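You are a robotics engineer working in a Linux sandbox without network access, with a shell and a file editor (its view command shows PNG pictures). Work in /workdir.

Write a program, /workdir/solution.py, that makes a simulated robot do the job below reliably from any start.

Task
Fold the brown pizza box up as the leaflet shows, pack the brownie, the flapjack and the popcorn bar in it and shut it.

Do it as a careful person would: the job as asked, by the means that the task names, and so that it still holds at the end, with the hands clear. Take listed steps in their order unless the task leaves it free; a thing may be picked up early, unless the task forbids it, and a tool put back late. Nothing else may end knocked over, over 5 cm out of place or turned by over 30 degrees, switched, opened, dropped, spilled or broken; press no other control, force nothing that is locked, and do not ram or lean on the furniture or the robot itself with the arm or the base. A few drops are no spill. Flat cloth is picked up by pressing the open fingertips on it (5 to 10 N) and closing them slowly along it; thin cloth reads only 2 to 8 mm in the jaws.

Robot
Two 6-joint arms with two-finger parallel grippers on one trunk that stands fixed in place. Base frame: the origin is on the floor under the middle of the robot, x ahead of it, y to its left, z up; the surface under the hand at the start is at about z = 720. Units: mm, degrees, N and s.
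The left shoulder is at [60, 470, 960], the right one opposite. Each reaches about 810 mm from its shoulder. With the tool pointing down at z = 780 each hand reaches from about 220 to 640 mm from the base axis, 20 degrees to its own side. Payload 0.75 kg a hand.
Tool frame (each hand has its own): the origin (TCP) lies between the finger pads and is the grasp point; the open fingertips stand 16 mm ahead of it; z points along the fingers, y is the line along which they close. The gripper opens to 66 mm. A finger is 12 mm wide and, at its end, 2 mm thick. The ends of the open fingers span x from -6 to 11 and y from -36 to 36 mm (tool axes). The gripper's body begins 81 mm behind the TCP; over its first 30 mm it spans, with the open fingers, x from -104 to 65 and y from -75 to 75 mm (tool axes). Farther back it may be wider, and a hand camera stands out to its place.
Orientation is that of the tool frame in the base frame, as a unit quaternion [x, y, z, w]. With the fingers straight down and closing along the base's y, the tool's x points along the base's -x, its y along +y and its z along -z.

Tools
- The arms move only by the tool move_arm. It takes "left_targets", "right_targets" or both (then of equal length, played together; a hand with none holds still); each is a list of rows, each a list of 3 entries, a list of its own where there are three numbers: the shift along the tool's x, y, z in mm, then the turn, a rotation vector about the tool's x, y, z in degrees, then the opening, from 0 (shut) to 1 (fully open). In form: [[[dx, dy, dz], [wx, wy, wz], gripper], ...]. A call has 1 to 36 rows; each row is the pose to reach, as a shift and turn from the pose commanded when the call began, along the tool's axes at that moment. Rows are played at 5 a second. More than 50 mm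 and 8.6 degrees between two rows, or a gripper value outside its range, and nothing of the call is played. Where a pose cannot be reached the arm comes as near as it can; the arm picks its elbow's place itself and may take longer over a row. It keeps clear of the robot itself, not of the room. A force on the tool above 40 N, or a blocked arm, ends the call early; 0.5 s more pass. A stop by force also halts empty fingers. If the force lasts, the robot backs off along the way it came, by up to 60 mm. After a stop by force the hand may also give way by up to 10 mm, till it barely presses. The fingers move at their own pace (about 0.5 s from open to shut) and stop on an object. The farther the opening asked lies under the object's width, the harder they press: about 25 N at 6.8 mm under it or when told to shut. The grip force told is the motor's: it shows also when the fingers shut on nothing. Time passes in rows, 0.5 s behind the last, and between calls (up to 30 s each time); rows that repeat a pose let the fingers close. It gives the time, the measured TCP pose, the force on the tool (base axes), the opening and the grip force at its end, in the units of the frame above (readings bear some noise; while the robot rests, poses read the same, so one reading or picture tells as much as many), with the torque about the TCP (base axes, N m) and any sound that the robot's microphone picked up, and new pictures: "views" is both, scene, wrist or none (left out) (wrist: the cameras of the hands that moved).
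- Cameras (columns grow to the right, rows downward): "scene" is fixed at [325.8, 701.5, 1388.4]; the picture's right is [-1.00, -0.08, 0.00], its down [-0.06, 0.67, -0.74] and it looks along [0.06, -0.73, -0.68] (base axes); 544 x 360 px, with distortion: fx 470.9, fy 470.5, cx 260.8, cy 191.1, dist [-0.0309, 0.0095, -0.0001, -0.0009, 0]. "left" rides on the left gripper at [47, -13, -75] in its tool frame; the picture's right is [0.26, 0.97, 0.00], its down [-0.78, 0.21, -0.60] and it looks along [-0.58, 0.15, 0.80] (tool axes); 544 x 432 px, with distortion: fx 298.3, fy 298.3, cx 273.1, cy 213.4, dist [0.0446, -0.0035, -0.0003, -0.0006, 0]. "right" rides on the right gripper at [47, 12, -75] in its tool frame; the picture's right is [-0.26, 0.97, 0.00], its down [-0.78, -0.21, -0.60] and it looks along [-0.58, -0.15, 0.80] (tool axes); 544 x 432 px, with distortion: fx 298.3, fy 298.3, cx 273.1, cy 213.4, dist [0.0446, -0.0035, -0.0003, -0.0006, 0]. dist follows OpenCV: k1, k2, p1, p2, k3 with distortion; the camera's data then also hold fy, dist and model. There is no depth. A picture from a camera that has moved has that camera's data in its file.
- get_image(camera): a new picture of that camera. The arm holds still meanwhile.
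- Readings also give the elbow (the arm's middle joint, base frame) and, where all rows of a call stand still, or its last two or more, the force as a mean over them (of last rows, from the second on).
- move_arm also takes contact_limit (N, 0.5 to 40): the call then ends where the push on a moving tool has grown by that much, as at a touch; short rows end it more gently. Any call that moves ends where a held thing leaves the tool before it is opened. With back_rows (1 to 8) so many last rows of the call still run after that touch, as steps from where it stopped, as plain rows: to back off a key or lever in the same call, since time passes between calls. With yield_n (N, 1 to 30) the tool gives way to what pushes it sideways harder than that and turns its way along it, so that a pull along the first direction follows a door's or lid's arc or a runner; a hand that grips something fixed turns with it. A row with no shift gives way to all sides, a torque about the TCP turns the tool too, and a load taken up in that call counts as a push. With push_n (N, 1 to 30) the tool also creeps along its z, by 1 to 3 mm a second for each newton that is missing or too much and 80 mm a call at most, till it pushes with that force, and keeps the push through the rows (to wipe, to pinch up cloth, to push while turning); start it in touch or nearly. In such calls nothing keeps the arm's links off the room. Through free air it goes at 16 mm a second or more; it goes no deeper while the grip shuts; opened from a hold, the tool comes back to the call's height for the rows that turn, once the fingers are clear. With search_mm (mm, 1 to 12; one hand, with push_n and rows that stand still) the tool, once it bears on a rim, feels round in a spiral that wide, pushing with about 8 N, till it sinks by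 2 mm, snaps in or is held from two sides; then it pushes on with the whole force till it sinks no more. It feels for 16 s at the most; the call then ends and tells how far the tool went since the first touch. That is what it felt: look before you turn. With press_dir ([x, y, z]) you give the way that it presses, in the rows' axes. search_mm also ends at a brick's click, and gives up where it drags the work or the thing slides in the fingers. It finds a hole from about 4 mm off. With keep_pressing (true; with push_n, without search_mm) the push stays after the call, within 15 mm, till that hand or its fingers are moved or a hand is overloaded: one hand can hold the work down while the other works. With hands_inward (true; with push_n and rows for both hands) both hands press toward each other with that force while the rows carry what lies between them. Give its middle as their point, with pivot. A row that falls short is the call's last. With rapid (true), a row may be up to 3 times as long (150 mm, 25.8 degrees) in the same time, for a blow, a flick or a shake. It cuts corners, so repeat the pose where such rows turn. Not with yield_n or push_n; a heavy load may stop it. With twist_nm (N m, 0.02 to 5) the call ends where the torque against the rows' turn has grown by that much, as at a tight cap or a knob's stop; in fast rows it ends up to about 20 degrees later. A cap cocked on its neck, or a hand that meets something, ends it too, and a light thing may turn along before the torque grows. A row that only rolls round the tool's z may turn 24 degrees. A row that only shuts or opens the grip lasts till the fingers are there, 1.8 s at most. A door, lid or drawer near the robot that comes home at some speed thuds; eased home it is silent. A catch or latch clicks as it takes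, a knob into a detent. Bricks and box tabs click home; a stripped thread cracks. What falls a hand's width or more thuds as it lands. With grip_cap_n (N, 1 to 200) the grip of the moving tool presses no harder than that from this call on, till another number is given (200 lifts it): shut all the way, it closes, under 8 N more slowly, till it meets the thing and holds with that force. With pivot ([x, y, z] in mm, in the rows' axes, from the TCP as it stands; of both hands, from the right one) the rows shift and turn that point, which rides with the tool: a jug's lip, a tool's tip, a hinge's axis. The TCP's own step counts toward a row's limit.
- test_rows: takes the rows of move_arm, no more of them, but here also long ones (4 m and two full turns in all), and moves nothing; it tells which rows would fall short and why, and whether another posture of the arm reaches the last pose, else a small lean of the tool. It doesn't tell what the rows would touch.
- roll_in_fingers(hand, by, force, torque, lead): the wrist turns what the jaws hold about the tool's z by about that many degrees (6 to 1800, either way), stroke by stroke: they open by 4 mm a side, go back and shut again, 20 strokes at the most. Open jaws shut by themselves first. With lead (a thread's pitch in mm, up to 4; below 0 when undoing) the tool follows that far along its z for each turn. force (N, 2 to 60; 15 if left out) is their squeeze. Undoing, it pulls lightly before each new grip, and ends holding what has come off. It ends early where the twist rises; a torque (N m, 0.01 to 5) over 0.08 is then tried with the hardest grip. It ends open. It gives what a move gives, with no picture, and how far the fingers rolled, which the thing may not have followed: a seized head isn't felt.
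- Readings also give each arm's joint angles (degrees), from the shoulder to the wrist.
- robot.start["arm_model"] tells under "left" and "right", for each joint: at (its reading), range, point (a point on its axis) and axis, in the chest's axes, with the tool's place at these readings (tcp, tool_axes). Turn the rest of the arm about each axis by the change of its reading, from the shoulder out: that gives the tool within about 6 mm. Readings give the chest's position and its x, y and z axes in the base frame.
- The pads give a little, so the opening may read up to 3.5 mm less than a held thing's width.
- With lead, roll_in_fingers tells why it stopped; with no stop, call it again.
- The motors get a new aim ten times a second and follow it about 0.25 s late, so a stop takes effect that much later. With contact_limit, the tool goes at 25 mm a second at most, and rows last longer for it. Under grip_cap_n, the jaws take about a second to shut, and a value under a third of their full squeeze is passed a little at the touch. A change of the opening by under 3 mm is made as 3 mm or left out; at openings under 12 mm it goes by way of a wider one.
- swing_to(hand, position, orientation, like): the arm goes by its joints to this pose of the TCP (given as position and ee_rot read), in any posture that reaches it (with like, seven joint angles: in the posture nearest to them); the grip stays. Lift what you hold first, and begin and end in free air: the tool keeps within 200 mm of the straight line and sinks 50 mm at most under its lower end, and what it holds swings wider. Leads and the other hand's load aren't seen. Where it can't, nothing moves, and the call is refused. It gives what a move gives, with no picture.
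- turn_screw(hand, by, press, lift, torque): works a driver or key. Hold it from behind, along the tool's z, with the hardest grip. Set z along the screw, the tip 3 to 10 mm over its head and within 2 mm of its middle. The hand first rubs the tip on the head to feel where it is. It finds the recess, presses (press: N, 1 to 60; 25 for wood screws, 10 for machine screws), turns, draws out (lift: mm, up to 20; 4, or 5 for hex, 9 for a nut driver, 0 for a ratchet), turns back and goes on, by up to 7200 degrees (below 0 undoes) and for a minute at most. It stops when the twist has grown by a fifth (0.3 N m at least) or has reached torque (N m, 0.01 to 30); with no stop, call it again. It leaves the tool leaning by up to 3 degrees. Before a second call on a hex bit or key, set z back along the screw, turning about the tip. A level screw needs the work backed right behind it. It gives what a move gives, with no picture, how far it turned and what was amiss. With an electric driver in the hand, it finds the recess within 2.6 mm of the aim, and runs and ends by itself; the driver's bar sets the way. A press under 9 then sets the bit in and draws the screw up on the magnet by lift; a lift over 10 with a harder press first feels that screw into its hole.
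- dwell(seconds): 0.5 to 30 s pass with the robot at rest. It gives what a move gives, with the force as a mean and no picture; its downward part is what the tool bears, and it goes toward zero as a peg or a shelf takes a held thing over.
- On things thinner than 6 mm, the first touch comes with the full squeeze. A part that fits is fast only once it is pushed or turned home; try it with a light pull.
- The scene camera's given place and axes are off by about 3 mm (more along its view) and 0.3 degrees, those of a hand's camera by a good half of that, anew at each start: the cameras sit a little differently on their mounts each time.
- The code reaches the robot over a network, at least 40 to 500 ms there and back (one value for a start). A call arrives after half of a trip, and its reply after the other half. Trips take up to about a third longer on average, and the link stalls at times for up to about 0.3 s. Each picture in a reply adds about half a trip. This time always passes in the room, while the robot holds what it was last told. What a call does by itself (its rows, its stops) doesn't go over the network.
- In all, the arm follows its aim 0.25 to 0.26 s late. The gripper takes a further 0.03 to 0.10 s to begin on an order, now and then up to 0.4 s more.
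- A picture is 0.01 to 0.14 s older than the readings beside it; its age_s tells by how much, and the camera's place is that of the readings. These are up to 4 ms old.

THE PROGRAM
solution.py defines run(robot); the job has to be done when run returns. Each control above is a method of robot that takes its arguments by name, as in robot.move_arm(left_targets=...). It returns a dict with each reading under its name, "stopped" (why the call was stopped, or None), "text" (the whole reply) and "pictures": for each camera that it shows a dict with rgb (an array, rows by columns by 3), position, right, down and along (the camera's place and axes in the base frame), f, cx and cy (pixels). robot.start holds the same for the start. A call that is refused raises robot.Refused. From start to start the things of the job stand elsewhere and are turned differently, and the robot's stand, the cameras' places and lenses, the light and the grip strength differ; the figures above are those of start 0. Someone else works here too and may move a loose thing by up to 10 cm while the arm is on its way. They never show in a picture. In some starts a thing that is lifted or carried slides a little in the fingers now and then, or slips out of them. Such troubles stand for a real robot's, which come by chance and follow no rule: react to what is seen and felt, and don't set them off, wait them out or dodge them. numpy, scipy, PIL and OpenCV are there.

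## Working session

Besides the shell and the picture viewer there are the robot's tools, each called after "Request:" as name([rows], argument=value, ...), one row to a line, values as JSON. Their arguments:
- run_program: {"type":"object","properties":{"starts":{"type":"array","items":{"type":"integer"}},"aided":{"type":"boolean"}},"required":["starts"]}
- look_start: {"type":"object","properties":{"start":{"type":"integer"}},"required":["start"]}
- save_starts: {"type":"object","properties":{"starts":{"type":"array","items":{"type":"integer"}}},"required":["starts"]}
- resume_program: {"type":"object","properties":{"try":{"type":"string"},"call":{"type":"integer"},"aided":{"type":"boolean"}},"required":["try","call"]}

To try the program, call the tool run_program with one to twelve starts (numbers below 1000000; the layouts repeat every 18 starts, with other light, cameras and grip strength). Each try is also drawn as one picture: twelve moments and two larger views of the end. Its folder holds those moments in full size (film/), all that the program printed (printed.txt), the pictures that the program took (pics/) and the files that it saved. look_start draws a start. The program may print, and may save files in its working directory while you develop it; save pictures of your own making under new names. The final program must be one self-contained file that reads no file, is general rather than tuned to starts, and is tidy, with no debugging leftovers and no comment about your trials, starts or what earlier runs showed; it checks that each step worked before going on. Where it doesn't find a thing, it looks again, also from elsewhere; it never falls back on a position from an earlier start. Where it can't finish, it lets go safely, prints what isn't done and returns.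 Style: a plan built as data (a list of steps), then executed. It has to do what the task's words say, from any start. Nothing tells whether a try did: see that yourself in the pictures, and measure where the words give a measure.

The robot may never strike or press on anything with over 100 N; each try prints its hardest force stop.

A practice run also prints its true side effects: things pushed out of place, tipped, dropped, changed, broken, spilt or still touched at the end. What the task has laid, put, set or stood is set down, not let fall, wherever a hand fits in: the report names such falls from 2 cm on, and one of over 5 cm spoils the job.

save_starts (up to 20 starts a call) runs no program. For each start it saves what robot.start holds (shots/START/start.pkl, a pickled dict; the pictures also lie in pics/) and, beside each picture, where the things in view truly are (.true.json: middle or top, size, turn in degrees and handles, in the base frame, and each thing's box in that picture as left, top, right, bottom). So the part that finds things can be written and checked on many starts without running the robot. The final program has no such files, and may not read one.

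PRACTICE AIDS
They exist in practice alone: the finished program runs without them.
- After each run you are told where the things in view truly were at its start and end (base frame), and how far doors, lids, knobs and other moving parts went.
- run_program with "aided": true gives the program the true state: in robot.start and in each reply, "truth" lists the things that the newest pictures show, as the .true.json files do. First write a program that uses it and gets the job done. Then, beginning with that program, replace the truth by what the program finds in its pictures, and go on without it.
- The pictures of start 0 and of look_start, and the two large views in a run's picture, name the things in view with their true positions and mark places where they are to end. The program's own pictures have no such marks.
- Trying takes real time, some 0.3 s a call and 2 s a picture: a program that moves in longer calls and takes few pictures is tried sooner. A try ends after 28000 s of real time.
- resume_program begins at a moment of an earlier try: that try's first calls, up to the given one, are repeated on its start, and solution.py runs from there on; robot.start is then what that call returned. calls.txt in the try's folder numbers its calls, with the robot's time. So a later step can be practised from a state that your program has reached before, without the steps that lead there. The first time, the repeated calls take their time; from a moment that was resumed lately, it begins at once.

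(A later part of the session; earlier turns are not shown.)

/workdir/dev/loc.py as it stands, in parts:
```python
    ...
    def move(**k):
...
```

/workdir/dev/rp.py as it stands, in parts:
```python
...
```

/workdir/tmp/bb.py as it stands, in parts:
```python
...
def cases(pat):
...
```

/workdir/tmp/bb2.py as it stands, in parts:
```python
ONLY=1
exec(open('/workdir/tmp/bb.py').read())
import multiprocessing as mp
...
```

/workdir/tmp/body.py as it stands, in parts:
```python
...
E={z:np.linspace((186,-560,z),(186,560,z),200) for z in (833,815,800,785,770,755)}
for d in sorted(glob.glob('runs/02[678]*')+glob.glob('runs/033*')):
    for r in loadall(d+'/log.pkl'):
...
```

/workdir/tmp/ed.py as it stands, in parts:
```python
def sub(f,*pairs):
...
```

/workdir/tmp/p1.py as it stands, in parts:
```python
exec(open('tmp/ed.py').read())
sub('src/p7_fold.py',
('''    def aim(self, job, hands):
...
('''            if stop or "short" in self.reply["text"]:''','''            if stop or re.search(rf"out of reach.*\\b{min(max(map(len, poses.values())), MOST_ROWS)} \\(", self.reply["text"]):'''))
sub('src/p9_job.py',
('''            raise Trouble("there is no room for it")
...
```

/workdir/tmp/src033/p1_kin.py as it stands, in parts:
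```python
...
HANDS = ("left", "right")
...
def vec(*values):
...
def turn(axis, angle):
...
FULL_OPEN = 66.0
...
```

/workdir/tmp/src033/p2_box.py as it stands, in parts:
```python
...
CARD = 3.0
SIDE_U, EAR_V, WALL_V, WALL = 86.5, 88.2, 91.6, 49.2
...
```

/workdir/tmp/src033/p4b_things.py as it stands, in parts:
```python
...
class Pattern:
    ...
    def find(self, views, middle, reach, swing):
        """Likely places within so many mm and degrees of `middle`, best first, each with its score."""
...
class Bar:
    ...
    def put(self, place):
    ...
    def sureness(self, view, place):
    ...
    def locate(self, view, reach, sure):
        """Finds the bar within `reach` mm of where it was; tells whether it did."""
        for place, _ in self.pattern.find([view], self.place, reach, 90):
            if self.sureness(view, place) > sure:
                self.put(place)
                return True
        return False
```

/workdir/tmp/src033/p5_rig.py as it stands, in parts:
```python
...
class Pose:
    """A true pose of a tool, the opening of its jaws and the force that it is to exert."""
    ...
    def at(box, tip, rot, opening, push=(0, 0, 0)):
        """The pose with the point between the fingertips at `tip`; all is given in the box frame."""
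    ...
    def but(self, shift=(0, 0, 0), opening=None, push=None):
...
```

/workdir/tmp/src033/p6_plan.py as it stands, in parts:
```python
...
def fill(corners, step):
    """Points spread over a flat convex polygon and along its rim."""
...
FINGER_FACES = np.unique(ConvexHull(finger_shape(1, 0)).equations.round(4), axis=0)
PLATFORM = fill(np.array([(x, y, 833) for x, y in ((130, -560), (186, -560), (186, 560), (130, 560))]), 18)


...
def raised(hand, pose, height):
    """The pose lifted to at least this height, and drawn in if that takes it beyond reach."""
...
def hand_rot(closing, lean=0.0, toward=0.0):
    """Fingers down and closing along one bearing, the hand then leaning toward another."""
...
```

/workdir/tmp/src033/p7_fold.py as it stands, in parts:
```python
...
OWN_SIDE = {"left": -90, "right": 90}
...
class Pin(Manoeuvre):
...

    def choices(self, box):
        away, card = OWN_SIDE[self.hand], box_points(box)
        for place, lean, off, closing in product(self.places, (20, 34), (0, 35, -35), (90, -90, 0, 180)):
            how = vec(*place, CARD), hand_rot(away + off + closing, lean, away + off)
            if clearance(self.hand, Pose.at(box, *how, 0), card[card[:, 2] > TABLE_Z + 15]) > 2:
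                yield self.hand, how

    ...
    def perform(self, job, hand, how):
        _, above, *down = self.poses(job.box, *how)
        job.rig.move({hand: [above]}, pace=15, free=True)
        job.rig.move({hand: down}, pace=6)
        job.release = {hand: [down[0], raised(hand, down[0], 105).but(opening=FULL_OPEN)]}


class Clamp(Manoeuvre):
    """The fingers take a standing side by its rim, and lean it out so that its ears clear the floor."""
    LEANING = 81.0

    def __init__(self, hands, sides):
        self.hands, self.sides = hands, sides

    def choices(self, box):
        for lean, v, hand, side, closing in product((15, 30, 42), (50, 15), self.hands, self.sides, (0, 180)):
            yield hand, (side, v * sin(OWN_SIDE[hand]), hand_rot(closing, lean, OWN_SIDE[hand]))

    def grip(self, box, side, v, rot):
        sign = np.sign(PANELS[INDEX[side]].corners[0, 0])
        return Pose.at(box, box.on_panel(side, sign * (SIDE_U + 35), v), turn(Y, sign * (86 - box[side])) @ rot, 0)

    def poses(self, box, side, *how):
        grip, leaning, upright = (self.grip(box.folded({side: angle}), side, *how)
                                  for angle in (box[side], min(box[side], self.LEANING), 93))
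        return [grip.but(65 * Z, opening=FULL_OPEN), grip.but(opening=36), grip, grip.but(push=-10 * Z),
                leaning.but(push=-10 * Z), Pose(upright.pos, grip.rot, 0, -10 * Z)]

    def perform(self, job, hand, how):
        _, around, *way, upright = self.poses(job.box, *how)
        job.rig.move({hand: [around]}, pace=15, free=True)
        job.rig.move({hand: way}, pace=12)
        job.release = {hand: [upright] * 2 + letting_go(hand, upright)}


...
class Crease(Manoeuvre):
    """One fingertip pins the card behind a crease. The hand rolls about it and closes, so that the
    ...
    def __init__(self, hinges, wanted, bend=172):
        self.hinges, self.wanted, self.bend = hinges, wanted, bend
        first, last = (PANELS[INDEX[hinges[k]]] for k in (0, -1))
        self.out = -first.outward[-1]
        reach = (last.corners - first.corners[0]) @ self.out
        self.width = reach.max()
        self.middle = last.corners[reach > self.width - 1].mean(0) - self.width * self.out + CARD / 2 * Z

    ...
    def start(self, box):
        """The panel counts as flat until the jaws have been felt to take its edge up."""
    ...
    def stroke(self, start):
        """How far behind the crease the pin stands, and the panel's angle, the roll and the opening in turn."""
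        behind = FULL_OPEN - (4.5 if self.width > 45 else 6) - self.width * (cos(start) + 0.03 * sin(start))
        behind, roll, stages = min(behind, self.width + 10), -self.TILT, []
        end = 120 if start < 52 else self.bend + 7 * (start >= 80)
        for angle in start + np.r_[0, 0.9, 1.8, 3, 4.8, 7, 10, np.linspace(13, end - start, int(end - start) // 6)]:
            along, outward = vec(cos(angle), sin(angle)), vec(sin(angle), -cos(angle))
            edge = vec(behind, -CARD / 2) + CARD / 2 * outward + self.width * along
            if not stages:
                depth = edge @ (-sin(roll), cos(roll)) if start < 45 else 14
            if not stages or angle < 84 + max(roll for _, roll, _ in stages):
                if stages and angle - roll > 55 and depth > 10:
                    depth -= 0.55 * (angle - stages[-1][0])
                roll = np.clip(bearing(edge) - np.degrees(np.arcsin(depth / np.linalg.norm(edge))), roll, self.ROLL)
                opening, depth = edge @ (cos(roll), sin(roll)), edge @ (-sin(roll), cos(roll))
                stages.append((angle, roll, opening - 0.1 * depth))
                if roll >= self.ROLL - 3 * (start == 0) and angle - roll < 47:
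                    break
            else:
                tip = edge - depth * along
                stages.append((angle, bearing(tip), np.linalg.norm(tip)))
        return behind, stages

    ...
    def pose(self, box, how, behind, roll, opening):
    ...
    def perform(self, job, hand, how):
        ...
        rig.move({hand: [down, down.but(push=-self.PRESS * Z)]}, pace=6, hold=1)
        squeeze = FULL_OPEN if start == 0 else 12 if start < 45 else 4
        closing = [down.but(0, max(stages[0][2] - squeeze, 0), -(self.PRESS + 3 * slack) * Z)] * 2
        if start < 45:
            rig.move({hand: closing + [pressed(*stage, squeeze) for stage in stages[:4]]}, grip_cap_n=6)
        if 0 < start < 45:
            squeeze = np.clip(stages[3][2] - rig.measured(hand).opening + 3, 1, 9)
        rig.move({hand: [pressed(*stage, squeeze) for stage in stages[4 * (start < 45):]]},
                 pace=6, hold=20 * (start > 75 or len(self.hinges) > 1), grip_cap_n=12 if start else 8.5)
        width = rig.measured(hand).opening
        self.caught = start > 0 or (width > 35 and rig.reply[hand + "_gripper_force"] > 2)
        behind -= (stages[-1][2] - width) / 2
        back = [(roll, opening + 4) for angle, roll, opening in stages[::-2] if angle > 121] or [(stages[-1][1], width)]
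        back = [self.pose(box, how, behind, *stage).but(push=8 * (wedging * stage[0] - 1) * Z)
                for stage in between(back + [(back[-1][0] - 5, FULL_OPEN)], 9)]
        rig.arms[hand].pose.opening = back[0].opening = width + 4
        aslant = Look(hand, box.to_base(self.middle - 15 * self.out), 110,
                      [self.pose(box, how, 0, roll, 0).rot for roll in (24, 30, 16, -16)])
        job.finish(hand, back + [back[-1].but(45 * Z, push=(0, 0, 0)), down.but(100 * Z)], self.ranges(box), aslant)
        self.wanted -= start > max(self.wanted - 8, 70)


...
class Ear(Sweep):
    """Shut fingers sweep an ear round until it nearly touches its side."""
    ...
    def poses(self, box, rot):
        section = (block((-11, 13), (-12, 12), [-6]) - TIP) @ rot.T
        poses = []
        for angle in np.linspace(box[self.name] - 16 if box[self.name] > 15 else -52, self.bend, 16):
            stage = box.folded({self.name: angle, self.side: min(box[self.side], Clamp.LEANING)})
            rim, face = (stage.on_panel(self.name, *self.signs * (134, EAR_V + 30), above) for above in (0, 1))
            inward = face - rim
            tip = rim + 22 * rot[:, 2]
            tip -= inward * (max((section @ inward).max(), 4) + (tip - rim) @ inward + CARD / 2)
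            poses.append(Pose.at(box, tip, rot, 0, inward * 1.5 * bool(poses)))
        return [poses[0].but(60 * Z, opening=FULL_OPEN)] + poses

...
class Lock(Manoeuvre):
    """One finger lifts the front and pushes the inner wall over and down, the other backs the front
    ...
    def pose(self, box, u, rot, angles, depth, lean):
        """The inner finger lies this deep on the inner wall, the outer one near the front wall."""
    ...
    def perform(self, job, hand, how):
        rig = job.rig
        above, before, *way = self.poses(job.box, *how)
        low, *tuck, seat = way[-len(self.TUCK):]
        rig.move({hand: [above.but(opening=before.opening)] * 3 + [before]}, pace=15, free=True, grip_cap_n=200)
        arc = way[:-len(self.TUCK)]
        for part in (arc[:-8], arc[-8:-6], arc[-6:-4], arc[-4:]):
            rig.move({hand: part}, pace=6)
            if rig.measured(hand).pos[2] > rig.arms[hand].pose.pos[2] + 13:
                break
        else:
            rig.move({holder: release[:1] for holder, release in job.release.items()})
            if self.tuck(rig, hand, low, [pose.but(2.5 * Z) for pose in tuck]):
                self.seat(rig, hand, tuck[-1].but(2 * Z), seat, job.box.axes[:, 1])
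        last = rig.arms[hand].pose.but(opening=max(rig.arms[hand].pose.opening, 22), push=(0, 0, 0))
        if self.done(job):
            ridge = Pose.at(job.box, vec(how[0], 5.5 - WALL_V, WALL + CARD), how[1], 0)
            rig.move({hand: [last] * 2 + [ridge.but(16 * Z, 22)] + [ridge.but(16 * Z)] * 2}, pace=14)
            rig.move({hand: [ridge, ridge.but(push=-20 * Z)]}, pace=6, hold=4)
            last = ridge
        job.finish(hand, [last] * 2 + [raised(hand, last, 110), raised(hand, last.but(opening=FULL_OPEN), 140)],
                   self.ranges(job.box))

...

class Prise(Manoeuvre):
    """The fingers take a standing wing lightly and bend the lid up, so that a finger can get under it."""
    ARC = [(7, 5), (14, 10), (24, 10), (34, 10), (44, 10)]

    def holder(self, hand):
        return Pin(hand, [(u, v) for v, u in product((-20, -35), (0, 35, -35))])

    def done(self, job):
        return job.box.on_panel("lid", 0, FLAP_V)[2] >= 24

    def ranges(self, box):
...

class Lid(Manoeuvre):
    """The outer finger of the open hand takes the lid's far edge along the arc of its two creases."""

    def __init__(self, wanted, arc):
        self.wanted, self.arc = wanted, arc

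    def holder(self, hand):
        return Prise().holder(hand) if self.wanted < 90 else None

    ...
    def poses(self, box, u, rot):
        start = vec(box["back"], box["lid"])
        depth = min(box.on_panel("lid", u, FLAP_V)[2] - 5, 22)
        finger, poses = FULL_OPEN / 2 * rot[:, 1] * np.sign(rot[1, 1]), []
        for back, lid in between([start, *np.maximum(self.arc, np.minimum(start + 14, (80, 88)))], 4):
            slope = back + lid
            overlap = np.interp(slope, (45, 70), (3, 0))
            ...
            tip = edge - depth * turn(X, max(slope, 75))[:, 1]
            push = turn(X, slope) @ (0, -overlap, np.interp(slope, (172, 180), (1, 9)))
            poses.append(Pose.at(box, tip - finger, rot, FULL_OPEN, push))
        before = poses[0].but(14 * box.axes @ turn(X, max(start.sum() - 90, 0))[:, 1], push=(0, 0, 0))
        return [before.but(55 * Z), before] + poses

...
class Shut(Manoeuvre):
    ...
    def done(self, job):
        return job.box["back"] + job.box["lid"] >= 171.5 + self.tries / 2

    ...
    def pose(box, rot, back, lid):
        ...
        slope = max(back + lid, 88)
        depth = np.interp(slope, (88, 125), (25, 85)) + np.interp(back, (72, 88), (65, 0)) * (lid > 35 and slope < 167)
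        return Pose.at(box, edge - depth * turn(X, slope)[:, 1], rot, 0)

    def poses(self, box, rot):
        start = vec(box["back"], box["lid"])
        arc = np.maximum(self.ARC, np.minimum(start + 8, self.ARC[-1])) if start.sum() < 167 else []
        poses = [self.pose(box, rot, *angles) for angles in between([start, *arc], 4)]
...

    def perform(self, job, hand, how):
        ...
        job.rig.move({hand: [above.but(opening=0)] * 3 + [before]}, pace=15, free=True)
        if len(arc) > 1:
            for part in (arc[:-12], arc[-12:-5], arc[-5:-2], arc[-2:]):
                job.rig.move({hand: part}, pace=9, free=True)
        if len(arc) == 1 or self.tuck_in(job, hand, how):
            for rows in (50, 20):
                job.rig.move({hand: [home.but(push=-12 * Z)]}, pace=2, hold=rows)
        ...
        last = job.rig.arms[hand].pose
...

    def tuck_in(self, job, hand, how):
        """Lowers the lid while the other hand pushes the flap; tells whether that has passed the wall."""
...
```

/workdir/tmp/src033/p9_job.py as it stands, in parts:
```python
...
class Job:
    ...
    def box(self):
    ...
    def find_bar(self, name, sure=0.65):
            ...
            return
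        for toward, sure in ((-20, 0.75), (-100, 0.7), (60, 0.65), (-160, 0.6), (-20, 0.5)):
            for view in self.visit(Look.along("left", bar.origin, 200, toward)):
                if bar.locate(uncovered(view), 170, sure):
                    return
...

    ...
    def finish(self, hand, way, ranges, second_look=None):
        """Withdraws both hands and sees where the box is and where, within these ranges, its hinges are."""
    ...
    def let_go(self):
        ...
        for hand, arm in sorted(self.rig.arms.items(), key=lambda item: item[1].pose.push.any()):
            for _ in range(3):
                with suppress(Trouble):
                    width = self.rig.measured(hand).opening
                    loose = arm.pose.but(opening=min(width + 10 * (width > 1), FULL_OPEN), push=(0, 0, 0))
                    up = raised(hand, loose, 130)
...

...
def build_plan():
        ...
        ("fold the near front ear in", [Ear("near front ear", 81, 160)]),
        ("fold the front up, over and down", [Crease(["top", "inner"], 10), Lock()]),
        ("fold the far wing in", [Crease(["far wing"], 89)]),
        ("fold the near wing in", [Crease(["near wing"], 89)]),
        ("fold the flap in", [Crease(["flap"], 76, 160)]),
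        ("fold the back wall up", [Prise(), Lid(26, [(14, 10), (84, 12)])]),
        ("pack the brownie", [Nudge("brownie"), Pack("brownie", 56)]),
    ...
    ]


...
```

```bash
cd /workdir; cat tmp/bb.py; cat > tmp/bb3.py <<'EOF'
ONLY=1
exec(open('/workdir/tmp/bb.py').read())
np.set_printoptions(precision=0)
for pat in [d[5:] for d in sorted(glob.glob('runs/033*'))]:
  for d,n,name,b,v,reach,true,inbox in cases(pat):
    if inbox or reach>30: continue
    o=[]
    for pl,s in b.pattern.find([v],b.place,reach,90):
        e=pl-true; o.append((np.linalg.norm(e[:2]),s,b.sureness(v,pl)))
    if o[0][0]>10 or o[0][2]<.8 or max(x[2] for x in o[1:])>o[0][2]-.05: print(pat[4:],n,name,' | '.join('%.0f %.2f %.2f'%x for x in o))
EOF
python3 tmp/bb3.py
```

```text
exec(open('/workdir/dev/rp.py').read())
np.set_printoptions(precision=2,suppress=True,linewidth=200)
import re
def cases(pat):
  for d in sorted(glob.glob('runs/'+pat)):
    R=Run(d[5:]); S=loadall(d+'/states.pkl')[-1]; cnt={}
    for l in open(d+'/log.txt'):
        m=re.search(r'bar (\d+) (\d+) (\w+) \[([^]]*)\] \[([^]]*)\]',l)
        if not m: continue
        n=int(m[1]); r=R.log[n]; name=BAR_NAMES[int(r['tag'][1:])-11]; p=np.array(m[4].split(),float)
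        t=Tracker(S['track'][2]); t.state=r['track']; base=max(k for k in R.log if k<=n and 'left_position' in R.log[k])
        v=t.prepare(View('left',{**R.log[base],**withpics(R.d,dict(r,pictures={'left':dict(r['pictures']['left'])}))}))
        T=[x for x in r['truth'] if x['name']==name]; true=vec(*T[0]['centre'][:2],T[0]['yaw']) if T else p
        yield d[9:],n,name,Bar(p,S['bars'][name][1],[]),v,int(m[2]),true,abs(t.box.to_box(vec(*p[:2],720))[:2]).max()<90
if __name__=='__main__' and 'ONLY' not in globals():
  for d,n,name,b,v,reach,true,inbox in cases('028*'):
    if inbox and (name=='brownie' or reach>30) and n not in(750,752,754,756,762,764,766,768):
        pl=b.pattern.find([v],b.place,reach,90)[0][0]; c=np.median(v.sample(v.colours,v.project(placed(BAR_SPOTS,pl))/2),0)
        print(d,n,name[:4],reach,'off',((pl-true+90)%180-90).round(),'out %.2f like %.2f'%(b.pattern.outline_support(v,pl),b.likeness(v,placed(BAR_SPOTS,pl)).mean()),c-b.likeness.keywords['colour'])
start36 464 popcorn bar 1 1.04 1.00 | 1 1.01 1.00 | 35 0.72 0.59 | 32 0.68 0.50
start37 552 brownie 4 0.95 0.76 | 4 0.85 0.77 | 35 0.69 0.52 | 30 0.44 0.11
start37 569 flapjack 5 0.95 0.93 | 5 0.94 0.93 | 14 0.80 0.72 | 25 0.63 0.49
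start37 586 popcorn bar 9 0.76 0.77 | 3 0.71 0.78 | 34 0.63 0.51 | 4 0.53 0.75
start38 434 brownie 3 0.88 0.84 | 1 0.86 0.85 | 4 0.57 0.32 | 12 0.51 0.20
start38 451 flapjack 2 1.05 1.00 | 2 1.04 1.00 | 2 0.96 1.00 | 27 0.65 0.65
start38 468 popcorn bar 9 0.73 0.83 | 36 0.73 0.68 | 2 0.68 0.80 | 32 0.57 0.53
start38 470 popcorn bar 42 0.64 0.56 | 10 0.58 0.53 | 38 0.50 0.44 | 44 0.46 0.52
start38 476 popcorn bar 37 0.76 0.66 | 8 0.73 0.83 | 1 0.70 0.79 | 33 0.45 0.40
start38 478 popcorn bar 43 0.62 0.54 | 10 0.59 0.53 | 39 0.51 0.43 | 58 0.39 0.34
start38 484 popcorn bar 37 0.76 0.66 | 2 0.71 0.80 | 1 0.70 0.81 | 33 0.46 0.45
start38 486 popcorn bar 43 0.69 0.58 | 43 0.52 0.58 | 39 0.52 0.42 | 41 0.26 0.13
start40 455 popcorn bar 5 0.83 0.83 | 5 0.76 0.83 | 29 0.73 0.52 | 29 0.73 0.52
start44 504 popcorn bar 9 0.80 0.80 | 39 0.69 0.51 | 17 0.63 0.45 | 9 0.40 0.12
start45 536 flapjack 3 1.07 1.00 | 2 1.07 1.00 | 2 1.03 1.00 | 7 0.84 0.81
start45 551 popcorn bar 7 0.93 0.83 | 21 0.79 0.70 | 4 0.63 0.83 | 2 0.61 0.72
start45 561 popcorn bar 54 0.26 0.22 | 52 0.26 0.19 | 28 0.22 0.02 | 32 0.21 0.08
start45 565 popcorn bar 3 0.75 0.77 | 22 0.72 0.53 | 22 0.71 0.53 | 29 0.51 0.59
start48 434 flapjack 5 1.04 0.94 | 9 1.00 0.90 | 11 0.96 0.85 | 26 0.68 0.52
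start48 451 popcorn bar 8 0.81 0.83 | 4 0.75 0.83 | 28 0.74 0.59 | 11 0.65 0.53
start49 572 brownie 3 1.02 0.91 | 3 0.98 0.91 | 30 0.68 0.53 | 7 0.51 0.28
start49 606 popcorn bar 5 0.81 0.82 | 2 0.74 0.83 | 5 0.69 0.82 | 31 0.69 0.52
start50 451 brownie 3 0.97 0.81 | 2 0.85 0.80 | 36 0.63 0.42 | 7 0.54 0.23
start50 482 popcorn bar 12 0.85 0.83 | 22 0.75 0.72 | 4 0.74 0.83 | 12 0.51 0.53
start52 410 brownie 6 0.98 0.92 | 6 0.86 0.90 | 11 0.82 0.73 | 14 0.48 0.38
start52 441 popcorn bar 39 0.13 0.04 | 40 0.10 0.00 | 27 0.08 0.00 | 26 0.08 0.00
start52 448 popcorn bar 20 0.09 0.00 | 31 0.09 0.01 | 7 0.08 0.06 | 7 0.06 0.05
start52 452 popcorn bar 7 0.62 0.67 | 10 0.58 0.71 | 19 0.57 0.58 | 15 0.53 0.39
```

```bash
cd /workdir; cat > /tmp/e.py <<'EOF'
exec(open('tmp/ed.py').read())
sub('src/p7_fold.py',
("""        job.release = {hand: [down[0], raised(hand, down[0], 105).but(opening=FULL_OPEN)]}
""","""        up = raised(hand, down[0], 105)
        job.release = {hand: [down[0], up, up.but(opening=FULL_OPEN)]}
"""),
# Clamp
("""    LEANING = 81.0

    def __init__(self, hands, sides):
        self.hands, self.sides = hands, sides
""","""
    def __init__(self, hands, sides):
        self.hands, self.sides = hands, sides

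    @staticmethod
    def leaning(box, side):
        return box[side] if box["inner"] > 80 else min(box[side], 81)
"""),
("min(box[side], self.LEANING)","self.leaning(box, side)"),
("min(box[self.side], Clamp.LEANING)","Clamp.leaning(box, self.side)"),
# Crease
("self.hinges, self.wanted, self.bend = hinges, wanted, bend\n        first","self.hinges, self.wanted, self.bend, self.hold = hinges, wanted, bend, 20 * (len(hinges) > 1)\n        first"),
("self.bend + 7 * (start >= 80)","self.bend"),
("hold=20 * (start > 75 or len(self.hinges) > 1)","hold=self.hold"),
("        self.wanted -= start > max(self.wanted - 8, 70)\n","""        if start > max(self.wanted - 8, 66):
            self.wanted, self.hold = self.wanted - 1, self.hold + 6
"""),
# Lock
(("        if self.done(job):\n            ridge","        job.finish(hand, [last] * 2"),"        self.latched = rig.clicks > 0\n"),
("""

class Prise(Manoeuvre):""",'''

class Square(Manoeuvre):
    """Both fingertips press the locked double wall down square."""
    wants_room, pressed = False, False

    def done(self, job):
        return self.pressed or self.tries < 5

    def choices(self, box):
        for lean, hand, closing in product((0, 15), HANDS, (0, 180)):
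            yield hand, (hand_rot(closing, lean, OWN_SIDE[hand]),)

    def poses(self, box, rot):
        down = Pose.at(box, vec(0, 4 - WALL_V, WALL + CARD), rot, FULL_OPEN)
        return [down.but(70 * Z), down.but(12 * Z), down]

    def perform(self, job, hand, how):
        above, near, down = self.poses(job.box, *how)
        job.rig.move({hand: [near]}, pace=15, free=True)
        job.rig.move({hand: [down, down.but(push=-20 * Z)]}, pace=6, hold=4)
        self.pressed = True
        job.finish(hand, [down, above], {})


class Prise(Manoeuvre):'''),
# Lid
(("class Lid(Manoeuvre):","    def choices(self, box):\n        for tilt, pitch, u, flip"),'''class Lid(Prise):
    """The outer finger of the open hand takes the lid's far edge up, until the back wall stands."""
    ARC = [(14, 10), (84, 12)]

    def done(self, job):
        return job.box["back"] + job.box["lid"] >= 26

    def ranges(self, box):
        return {"back": (0, 87), "lid": (-2, 30)}

'''),
("(0, -overlap, np.interp(slope, (172, 180), (1, 9)))","(0, -overlap, 1)"),
("poses[0].but(14 * box.axes @ turn(X, max(start.sum() - 90, 0))[:, 1], push=(0, 0, 0))","poses[0].but(14 * box.axes[:, 1], push=(0, 0, 0))"),
("np.maximum(self.arc, np.minimum(start + 14, (80, 88)))","np.maximum(self.ARC, start + 14)"),
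# Shut
(">= 171.5 + self.tries / 2",">= 163"),
(" * (lid > 35 and slope < 167)"," * (lid > 35)"),
(" if start.sum() < 167 else []",""),
("""        if len(arc) > 1:
            for part in (arc[:-12], arc[-12:-5], arc[-5:-2], arc[-2:]):
                job.rig.move({hand: part}, pace=9, free=True)
        if len(arc) == 1 or self.tuck_in(job, hand, how):
""","""        for part in (arc[:-12], arc[-12:-5], arc[-5:-2], arc[-2:]):
            job.rig.move({hand: part}, pace=9, free=True)
        if self.tuck_in(job, hand, how):
"""),
)
sub('src/p9_job.py',
("""        for toward, sure in ((-20, 0.75), (-100, 0.7), (60, 0.65), (-160, 0.6), (-20, 0.5)):
""","""        for toward, more in ((-20, 0.1), (-100, 0.05), (60, 0), (-160, -0.05), (-20, -0.12)):
"""),
("bar.locate(uncovered(view), 170, sure)","bar.locate(uncovered(view), 170, sure + more)"),
("""            for _ in range(3):
""","""            for outward in (0, 15, 30):
"""),
("loose = arm.pose.but(opening=min(width + 10 * (width > 1), FULL_OPEN), push=(0, 0, 0))","loose = arm.pose.but(outward * X, min(width + 10 * (width > 1), FULL_OPEN), (0, 0, 0))"),
("10), Lock()]","10), Lock(), Square()]"),
('Crease(["flap"], 76, 160)','Crease(["flap"], 72, 149)'),
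("[Prise(), Lid(26, [(14, 10), (84, 12)])]",'[Ear("far back ear", 79, 169), Ear("near back ear", 79, 169), Prise(), Lid()]'),
)
sub('src/p4b_things.py',
(("        for place, _ in self.pattern.find([view], self.place, reach, 90):",None),
"""        found = [(self.sureness(view, place), score, place)
                 for place, score in self.pattern.find([view], self.place, reach, 90)]
        sureness, _, place = max(found, key=lambda item: item[0] + item[1] / 2)
        if sureness > sure:
            self.put(place)
        return sureness > sure


"""))
sub('src/p6_plan.py',
("""PLATFORM = fill(np.array([(x, y, 833) for x, y in ((130, -560), (186, -560), (186, 560), (130, 560))]), 18)
""","""PLATFORM = np.vstack([fill(np.array([(x, y, 833) for x, y in ((130, -560), (186, -560), (186, 560), (130, 560))]), 18),
                      [(184, y, 812) for y in range(-560, 561, 16) if abs(y) > 150]])
"""))
EOF
python3 /tmp/e.py; grep -n "latched" src/p7_fold.py; export OMP_NUM_THREADS=1; time python3 dev/loc.py "[8,10,12,4]" 6 15 2>&1 | cut -c1-900
```

```text
413:    latched, HINGES = False, ("front", "top", "inner")
421:        self.latched = job.rig.clicks > 0
422:        return self.latched
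425:        return {name: (89, 90) if self.latched else (0, 98) for name in self.HINGES}
467:        self.latched = rig.clicks > 0
8: 1122s (105) FS=92, top=6 inner=21 NS=88 NFE=95 FS=88 FFE=94, -, front=90 top=90 inner=90 NS=90 NFE=90 NBE=91 FS=90 FFE=90 FBE=96, -, FW=27, FW=67, FW=103, FS=92 FW=101, NW=26 FS=90 FW=100, NW=29, NW=67, NW=103, flap=25 NW=101, flap=37, flap=83, back=14 lid=3 flap=80 NW=97, back=33 lid=10, flap=79, P[ 1.  6. 15.], P[  0. -41.  15.], back=90 lid=93 flap=86
10: 1209s (131) NS=88, -, top=4 inner=4, top=7 inner=17, front=90 top=90 inner=90 NS=90 NFE=90 FS=90 FFE=90, -, FW=24, FW=36, FW=71, FW=102, FW=100, NW=18 FW=99, NW=25, NW=28, NW=35, NW=44, NW=69, NW=101, flap=24 NW=99, flap=36, flap=75, back=15 lid=3 flap=72, back=33 lid=10, P[ 0. 52. 15.], P[ 0.  5. 15.], P[  1. -41.  15.], back=90 lid=93 flap=86 NBE=95
12: 1090s (99) NS=89 FS=88, -, top=5 inner=14, front=90 top=90 inner=90 NS=90 NFE=90 NBE=96 FS=90 FFE=90 FBE=97, -, FW=26, !a move was cut short (force), FW=103, NW=24 FW=101, NW=27, NW=66, NW=103, flap=26 NW=101, flap=67, flap=92, back=14 lid=3 flap=89 NW=97, back=29 lid=9, P[-2. 52. 15.], P[-1.  4. 15.], P[ -2. -43.  15.], back=90 lid=91 flap=91
4: 893s (119) top=8 inner=18 FFE=93, -, front=55 top=46 inner=70 NFE=89 NBE=95 FS=89 FFE=88 FBE=101, !a move was cut short (force), NS=91 NFE=92 FS=91 FFE=94, inner=73 FFE=96, -, -, NS=89, inner=68 NS=91, FAILED 6
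real	4m10.349s
user	7m27.068s
sys	0m0.256s
```

```bash
cd /workdir && ls src && wc -l src/*.py && diff -r src tmp/src033 | head -400
```

```text
p1_kin.py
p2_box.py
p3_view.py
p4_track.py
p4b_things.py
p5_rig.py
p6_plan.py
p7_fold.py
p9_job.py
   122 src/p1_kin.py
   139 src/p2_box.py
   168 src/p3_view.py
   310 src/p4_track.py
   107 src/p4b_things.py
   163 src/p5_rig.py
   123 src/p6_plan.py
   798 src/p7_fold.py
   294 src/p9_job.py
  2224 total
diff -r src/p4b_things.py tmp/src033/p4b_things.py
100,105c100,104
<         found = [(self.sureness(view, place), score, place)
<                  for place, score in self.pattern.find([view], self.place, reach, 90)]
<         sureness, _, place = max(found, key=lambda item: item[0] + item[1] / 2)
<         if sureness > sure:
<             self.put(place)
<         return sureness > sure
---
>         for place, _ in self.pattern.find([view], self.place, reach, 90):
>             if self.sureness(view, place) > sure:
>                 self.put(place)
>                 return True
>         return False
diff -r src/p6_plan.py tmp/src033/p6_plan.py
22,23c22
< PLATFORM = np.vstack([fill(np.array([(x, y, 833) for x, y in ((130, -560), (186, -560), (186, 560), (130, 560))]), 18),
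<                       [(184, y, 812) for y in range(-560, 561, 16) if abs(y) > 150]])
---
> PLATFORM = fill(np.array([(x, y, 833) for x, y in ((130, -560), (186, -560), (186, 560), (130, 560))]), 18)
diff -r src/p7_fold.py tmp/src033/p7_fold.py
84,85c84
<         up = raised(hand, down[0], 105)
<         job.release = {hand: [down[0], up, up.but(opening=FULL_OPEN)]}
---
>         job.release = {hand: [down[0], raised(hand, down[0], 105).but(opening=FULL_OPEN)]}
89a89
>     LEANING = 81.0
94,97d93
<     @staticmethod
<     def leaning(box, side):
<         return box[side] if box["inner"] > 80 else min(box[side], 81)
< 
108c104
<                                   for angle in (box[side], self.leaning(box, side), 93))
---
>                                   for angle in (box[side], min(box[side], self.LEANING), 93))
215c211
<         self.hinges, self.wanted, self.bend, self.hold = hinges, wanted, bend, 20 * (len(hinges) > 1)
---
>         self.hinges, self.wanted, self.bend = hinges, wanted, bend
242c238
<         end = 120 if start < 52 else self.bend
---
>         end = 120 if start < 52 else self.bend + 7 * (start >= 80)
301c297
<                  pace=6, hold=self.hold, grip_cap_n=12 if start else 8.5)
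---
>                  pace=6, hold=20 * (start > 75 or len(self.hinges) > 1), grip_cap_n=12 if start else 8.5)
312,313c308
<         if start > max(self.wanted - 8, 66):
<             self.wanted, self.hold = self.wanted - 1, self.hold + 6
---
>         self.wanted -= start > max(self.wanted - 8, 70)
397c392
<             stage = box.folded({self.name: angle, self.side: Clamp.leaning(box, self.side)})
---
>             stage = box.folded({self.name: angle, self.side: min(box[self.side], Clamp.LEANING)})
467c462,466
<         self.latched = rig.clicks > 0
---
>         if self.done(job):
>             ridge = Pose.at(job.box, vec(how[0], 5.5 - WALL_V, WALL + CARD), how[1], 0)
>             rig.move({hand: [last] * 2 + [ridge.but(16 * Z, 22)] + [ridge.but(16 * Z)] * 2}, pace=14)
>             rig.move({hand: [ridge, ridge.but(push=-20 * Z)]}, pace=6, hold=4)
>             last = ridge
494,516d492
< class Square(Manoeuvre):
<     """Both fingertips press the locked double wall down square."""
<     wants_room, pressed = False, False
< 
<     def done(self, job):
<         return self.pressed or self.tries < 5
< 
<     def choices(self, box):
<         for lean, hand, closing in product((0, 15), HANDS, (0, 180)):
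<             yield hand, (hand_rot(closing, lean, OWN_SIDE[hand]),)
< 
<     def poses(self, box, rot):
<         down = Pose.at(box, vec(0, 4 - WALL_V, WALL + CARD), rot, FULL_OPEN)
<         return [down.but(70 * Z), down.but(12 * Z), down]
< 
<     def perform(self, job, hand, how):
<         above, near, down = self.poses(job.box, *how)
<         job.rig.move({hand: [near]}, pace=15, free=True)
<         job.rig.move({hand: [down, down.but(push=-20 * Z)]}, pace=6, hold=4)
<         self.pressed = True
<         job.finish(hand, [down, above], {})
< 
< 
552,554c528,535
< class Lid(Prise):
<     """The outer finger of the open hand takes the lid's far edge up, until the back wall stands."""
<     ARC = [(14, 10), (84, 12)]
---
> class Lid(Manoeuvre):
>     """The outer finger of the open hand takes the lid's far edge along the arc of its two creases."""
> 
>     def __init__(self, wanted, arc):
>         self.wanted, self.arc = wanted, arc
> 
>     def holder(self, hand):
>         return Prise().holder(hand) if self.wanted < 90 else None
557c538
<         return job.box["back"] + job.box["lid"] >= 26
---
>         return job.box["back"] + job.box["lid"] >= self.wanted
560c541
<         return {"back": (0, 87), "lid": (-2, 30)}
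---
>         return {"back": (0, self.arc[-1][0] + 3), "lid": (-2, max(self.arc[-1][1] + 5, 30))}
570c551
<         for back, lid in between([start, *np.maximum(self.ARC, start + 14)], 4):
---
>         for back, lid in between([start, *np.maximum(self.arc, np.minimum(start + 14, (80, 88)))], 4):
575c556
<             push = turn(X, slope) @ (0, -overlap, 1)
---
>             push = turn(X, slope) @ (0, -overlap, np.interp(slope, (172, 180), (1, 9)))
577c558
<         before = poses[0].but(14 * box.axes[:, 1], push=(0, 0, 0))
---
>         before = poses[0].but(14 * box.axes @ turn(X, max(start.sum() - 90, 0))[:, 1], push=(0, 0, 0))
620c601
<         return job.box["back"] + job.box["lid"] >= 163
---
>         return job.box["back"] + job.box["lid"] >= 171.5 + self.tries / 2
634c615
<         depth = np.interp(slope, (88, 125), (25, 85)) + np.interp(back, (72, 88), (65, 0)) * (lid > 35)
---
>         depth = np.interp(slope, (88, 125), (25, 85)) + np.interp(back, (72, 88), (65, 0)) * (lid > 35 and slope < 167)
639c620
<         arc = np.maximum(self.ARC, np.minimum(start + 8, self.ARC[-1]))
---
>         arc = np.maximum(self.ARC, np.minimum(start + 8, self.ARC[-1])) if start.sum() < 167 else []
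647,649c628,631
<         for part in (arc[:-12], arc[-12:-5], arc[-5:-2], arc[-2:]):
<             job.rig.move({hand: part}, pace=9, free=True)
<         if self.tuck_in(job, hand, how):
---
>         if len(arc) > 1:
>             for part in (arc[:-12], arc[-12:-5], arc[-5:-2], arc[-2:]):
>                 job.rig.move({hand: part}, pace=9, free=True)
>         if len(arc) == 1 or self.tuck_in(job, hand, how):
diff -r src/p9_job.py tmp/src033/p9_job.py
192c192
<         for toward, more in ((-20, 0.1), (-100, 0.05), (60, 0), (-160, -0.05), (-20, -0.12)):
---
>         for toward, sure in ((-20, 0.75), (-100, 0.7), (60, 0.65), (-160, 0.6), (-20, 0.5)):
194c194
<                 if bar.locate(uncovered(view), 170, sure + more):
---
>                 if bar.locate(uncovered(view), 170, sure):
241c241
<             for outward in (0, 15, 30):
---
>             for _ in range(3):
244c244
<                     loose = arm.pose.but(outward * X, min(width + 10 * (width > 1), FULL_OPEN), (0, 0, 0))
---
>                     loose = arm.pose.but(opening=min(width + 10 * (width > 1), FULL_OPEN), push=(0, 0, 0))
272c272
<         ("fold the front up, over and down", [Crease(["top", "inner"], 10), Lock(), Square()]),
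---
>         ("fold the front up, over and down", [Crease(["top", "inner"], 10), Lock()]),
275,276c275,276
<         ("fold the flap in", [Crease(["flap"], 72, 149)]),
<         ("fold the back wall up", [Ear("far back ear", 79, 169), Ear("near back ear", 79, 169), Prise(), Lid()]),
---
>         ("fold the flap in", [Crease(["flap"], 76, 160)]),
>         ("fold the back wall up", [Prise(), Lid(26, [(14, 10), (84, 12)])]),
```

```bash
cd /workdir && cat dev/mk.py && cat tmp/o.sh && cat tmp/dry2.py && ls runs 2>/dev/null | tail -5; ls
```

```text
# mk.py aided FROM TO [RUN CALL]  : builds solution.py
import sys,glob,pickle,os
A=sys.argv[1:]; src=''.join(open(f).read() for f in sorted(glob.glob('/workdir/src/p*.py'))); res=None; extra=''
if len(A)>3:
    exec(open('/workdir/tmp/base.py').read()); L=[l for l in loadall(rundir(A[3])+'/states.pkl') if l['call']<=int(A[4])][-1]; res=pickle.dumps(L); print('resume at call',L['call'],L['tag'])
    extra='def measure_mount(v): pass\n'
src+=f'\nRESUME={res!r}\nSTEPS=({A[1]},{A[2]})\n'+extra+''.join(open(f'/workdir/dev/{n}.py').read() for n in('hook',A[0],'tail'))
src+='\n'+os.environ.get('X','')+'\n'
open('/workdir/solution.py','w').write(src); compile(src,'s','exec')
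# compact out.txt:  o.sh RUN
for d in $(ls -dv runs/$1*); do echo; echo -n "== ${d#runs/} $(date -r $d/log.txt +%H:%M) "; cat $d/out.txt | sed 's/Crease//; s/\. */ /g; s/\[ */[/g; s/a move was cut short (stopped in//; s/(the readings.*//; s/; the commanded.*//; s/the force on the tool passed its limit//; s/^[0-9]* \([^!]\)/\1/; s/^ *//; s/ *$//; s/^\(Side\|Ear\) //' | tr '\n' '|' | sed 's/|*STEP \([0-9]*\) t[0-9]*|/ #\1 /g; s/  */ /g'; done; echo
# runs solution.py against the local sim with fixed logged pictures: catches plain coding errors only
import sys,os; ARG=[]
exec(open('/workdir/dev/sim.py').read()); st=int(sys.argv[1]); s=Sim(st); s.last_y=-999; P=pickle.load(open(f'/workdir/shots/{st}/start.pkl','rb'))['pictures']
s.start['pictures']=P; s.get_image=lambda camera:dict(pictures={camera:dict(P[camera])},text='')
G={}; os.makedirs('/tmp/dry',exist_ok=True); os.system('rm -f /tmp/dry/*'); os.chdir('/tmp/dry'); exec(compile(open('/workdir/solution.py').read(),'/workdir/solution.py','exec'),G)
T=G['Tracker']; loc=T.locate; cnt=[0]
def locate(tr,*a):
    cnt[0]+=1
    if cnt[0]<12 or a[1] and cnt[0]%3==0: loc(tr,*a)
    tr.forget(); tr.state[:17]=s.box().state; return cnt[0]!=9
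T.locate=locate; B=G['Bar']; bl=B.locate
def blocate(b,*a):
    bl(b,*a); p,y=min(s.bars(),key=lambda x:np.linalg.norm(x[0][:2]-b.place[:2])); b.put(vec(*p[:2],b.place[2]+(y-b.place[2]+90)%180-90)); return True
B.locate=blocate
for n,p in(('TRAY',s.tray),('LEAFLET',s.leaf)): G[n].find=lambda *a,f=G[n].find,p=p:f(*a) and [(p,1)]
G['run'](s); os.system("cat out.txt | cut -c1-60 | tr '\\n' '|'; grep -A12 EXC log.txt")
033_start45
033_start48
033_start49
033_start50
033_start52
MUJOCO_LOG.TXT
dev
pics
runs
shots
solution.py
src
start0
tmp
```

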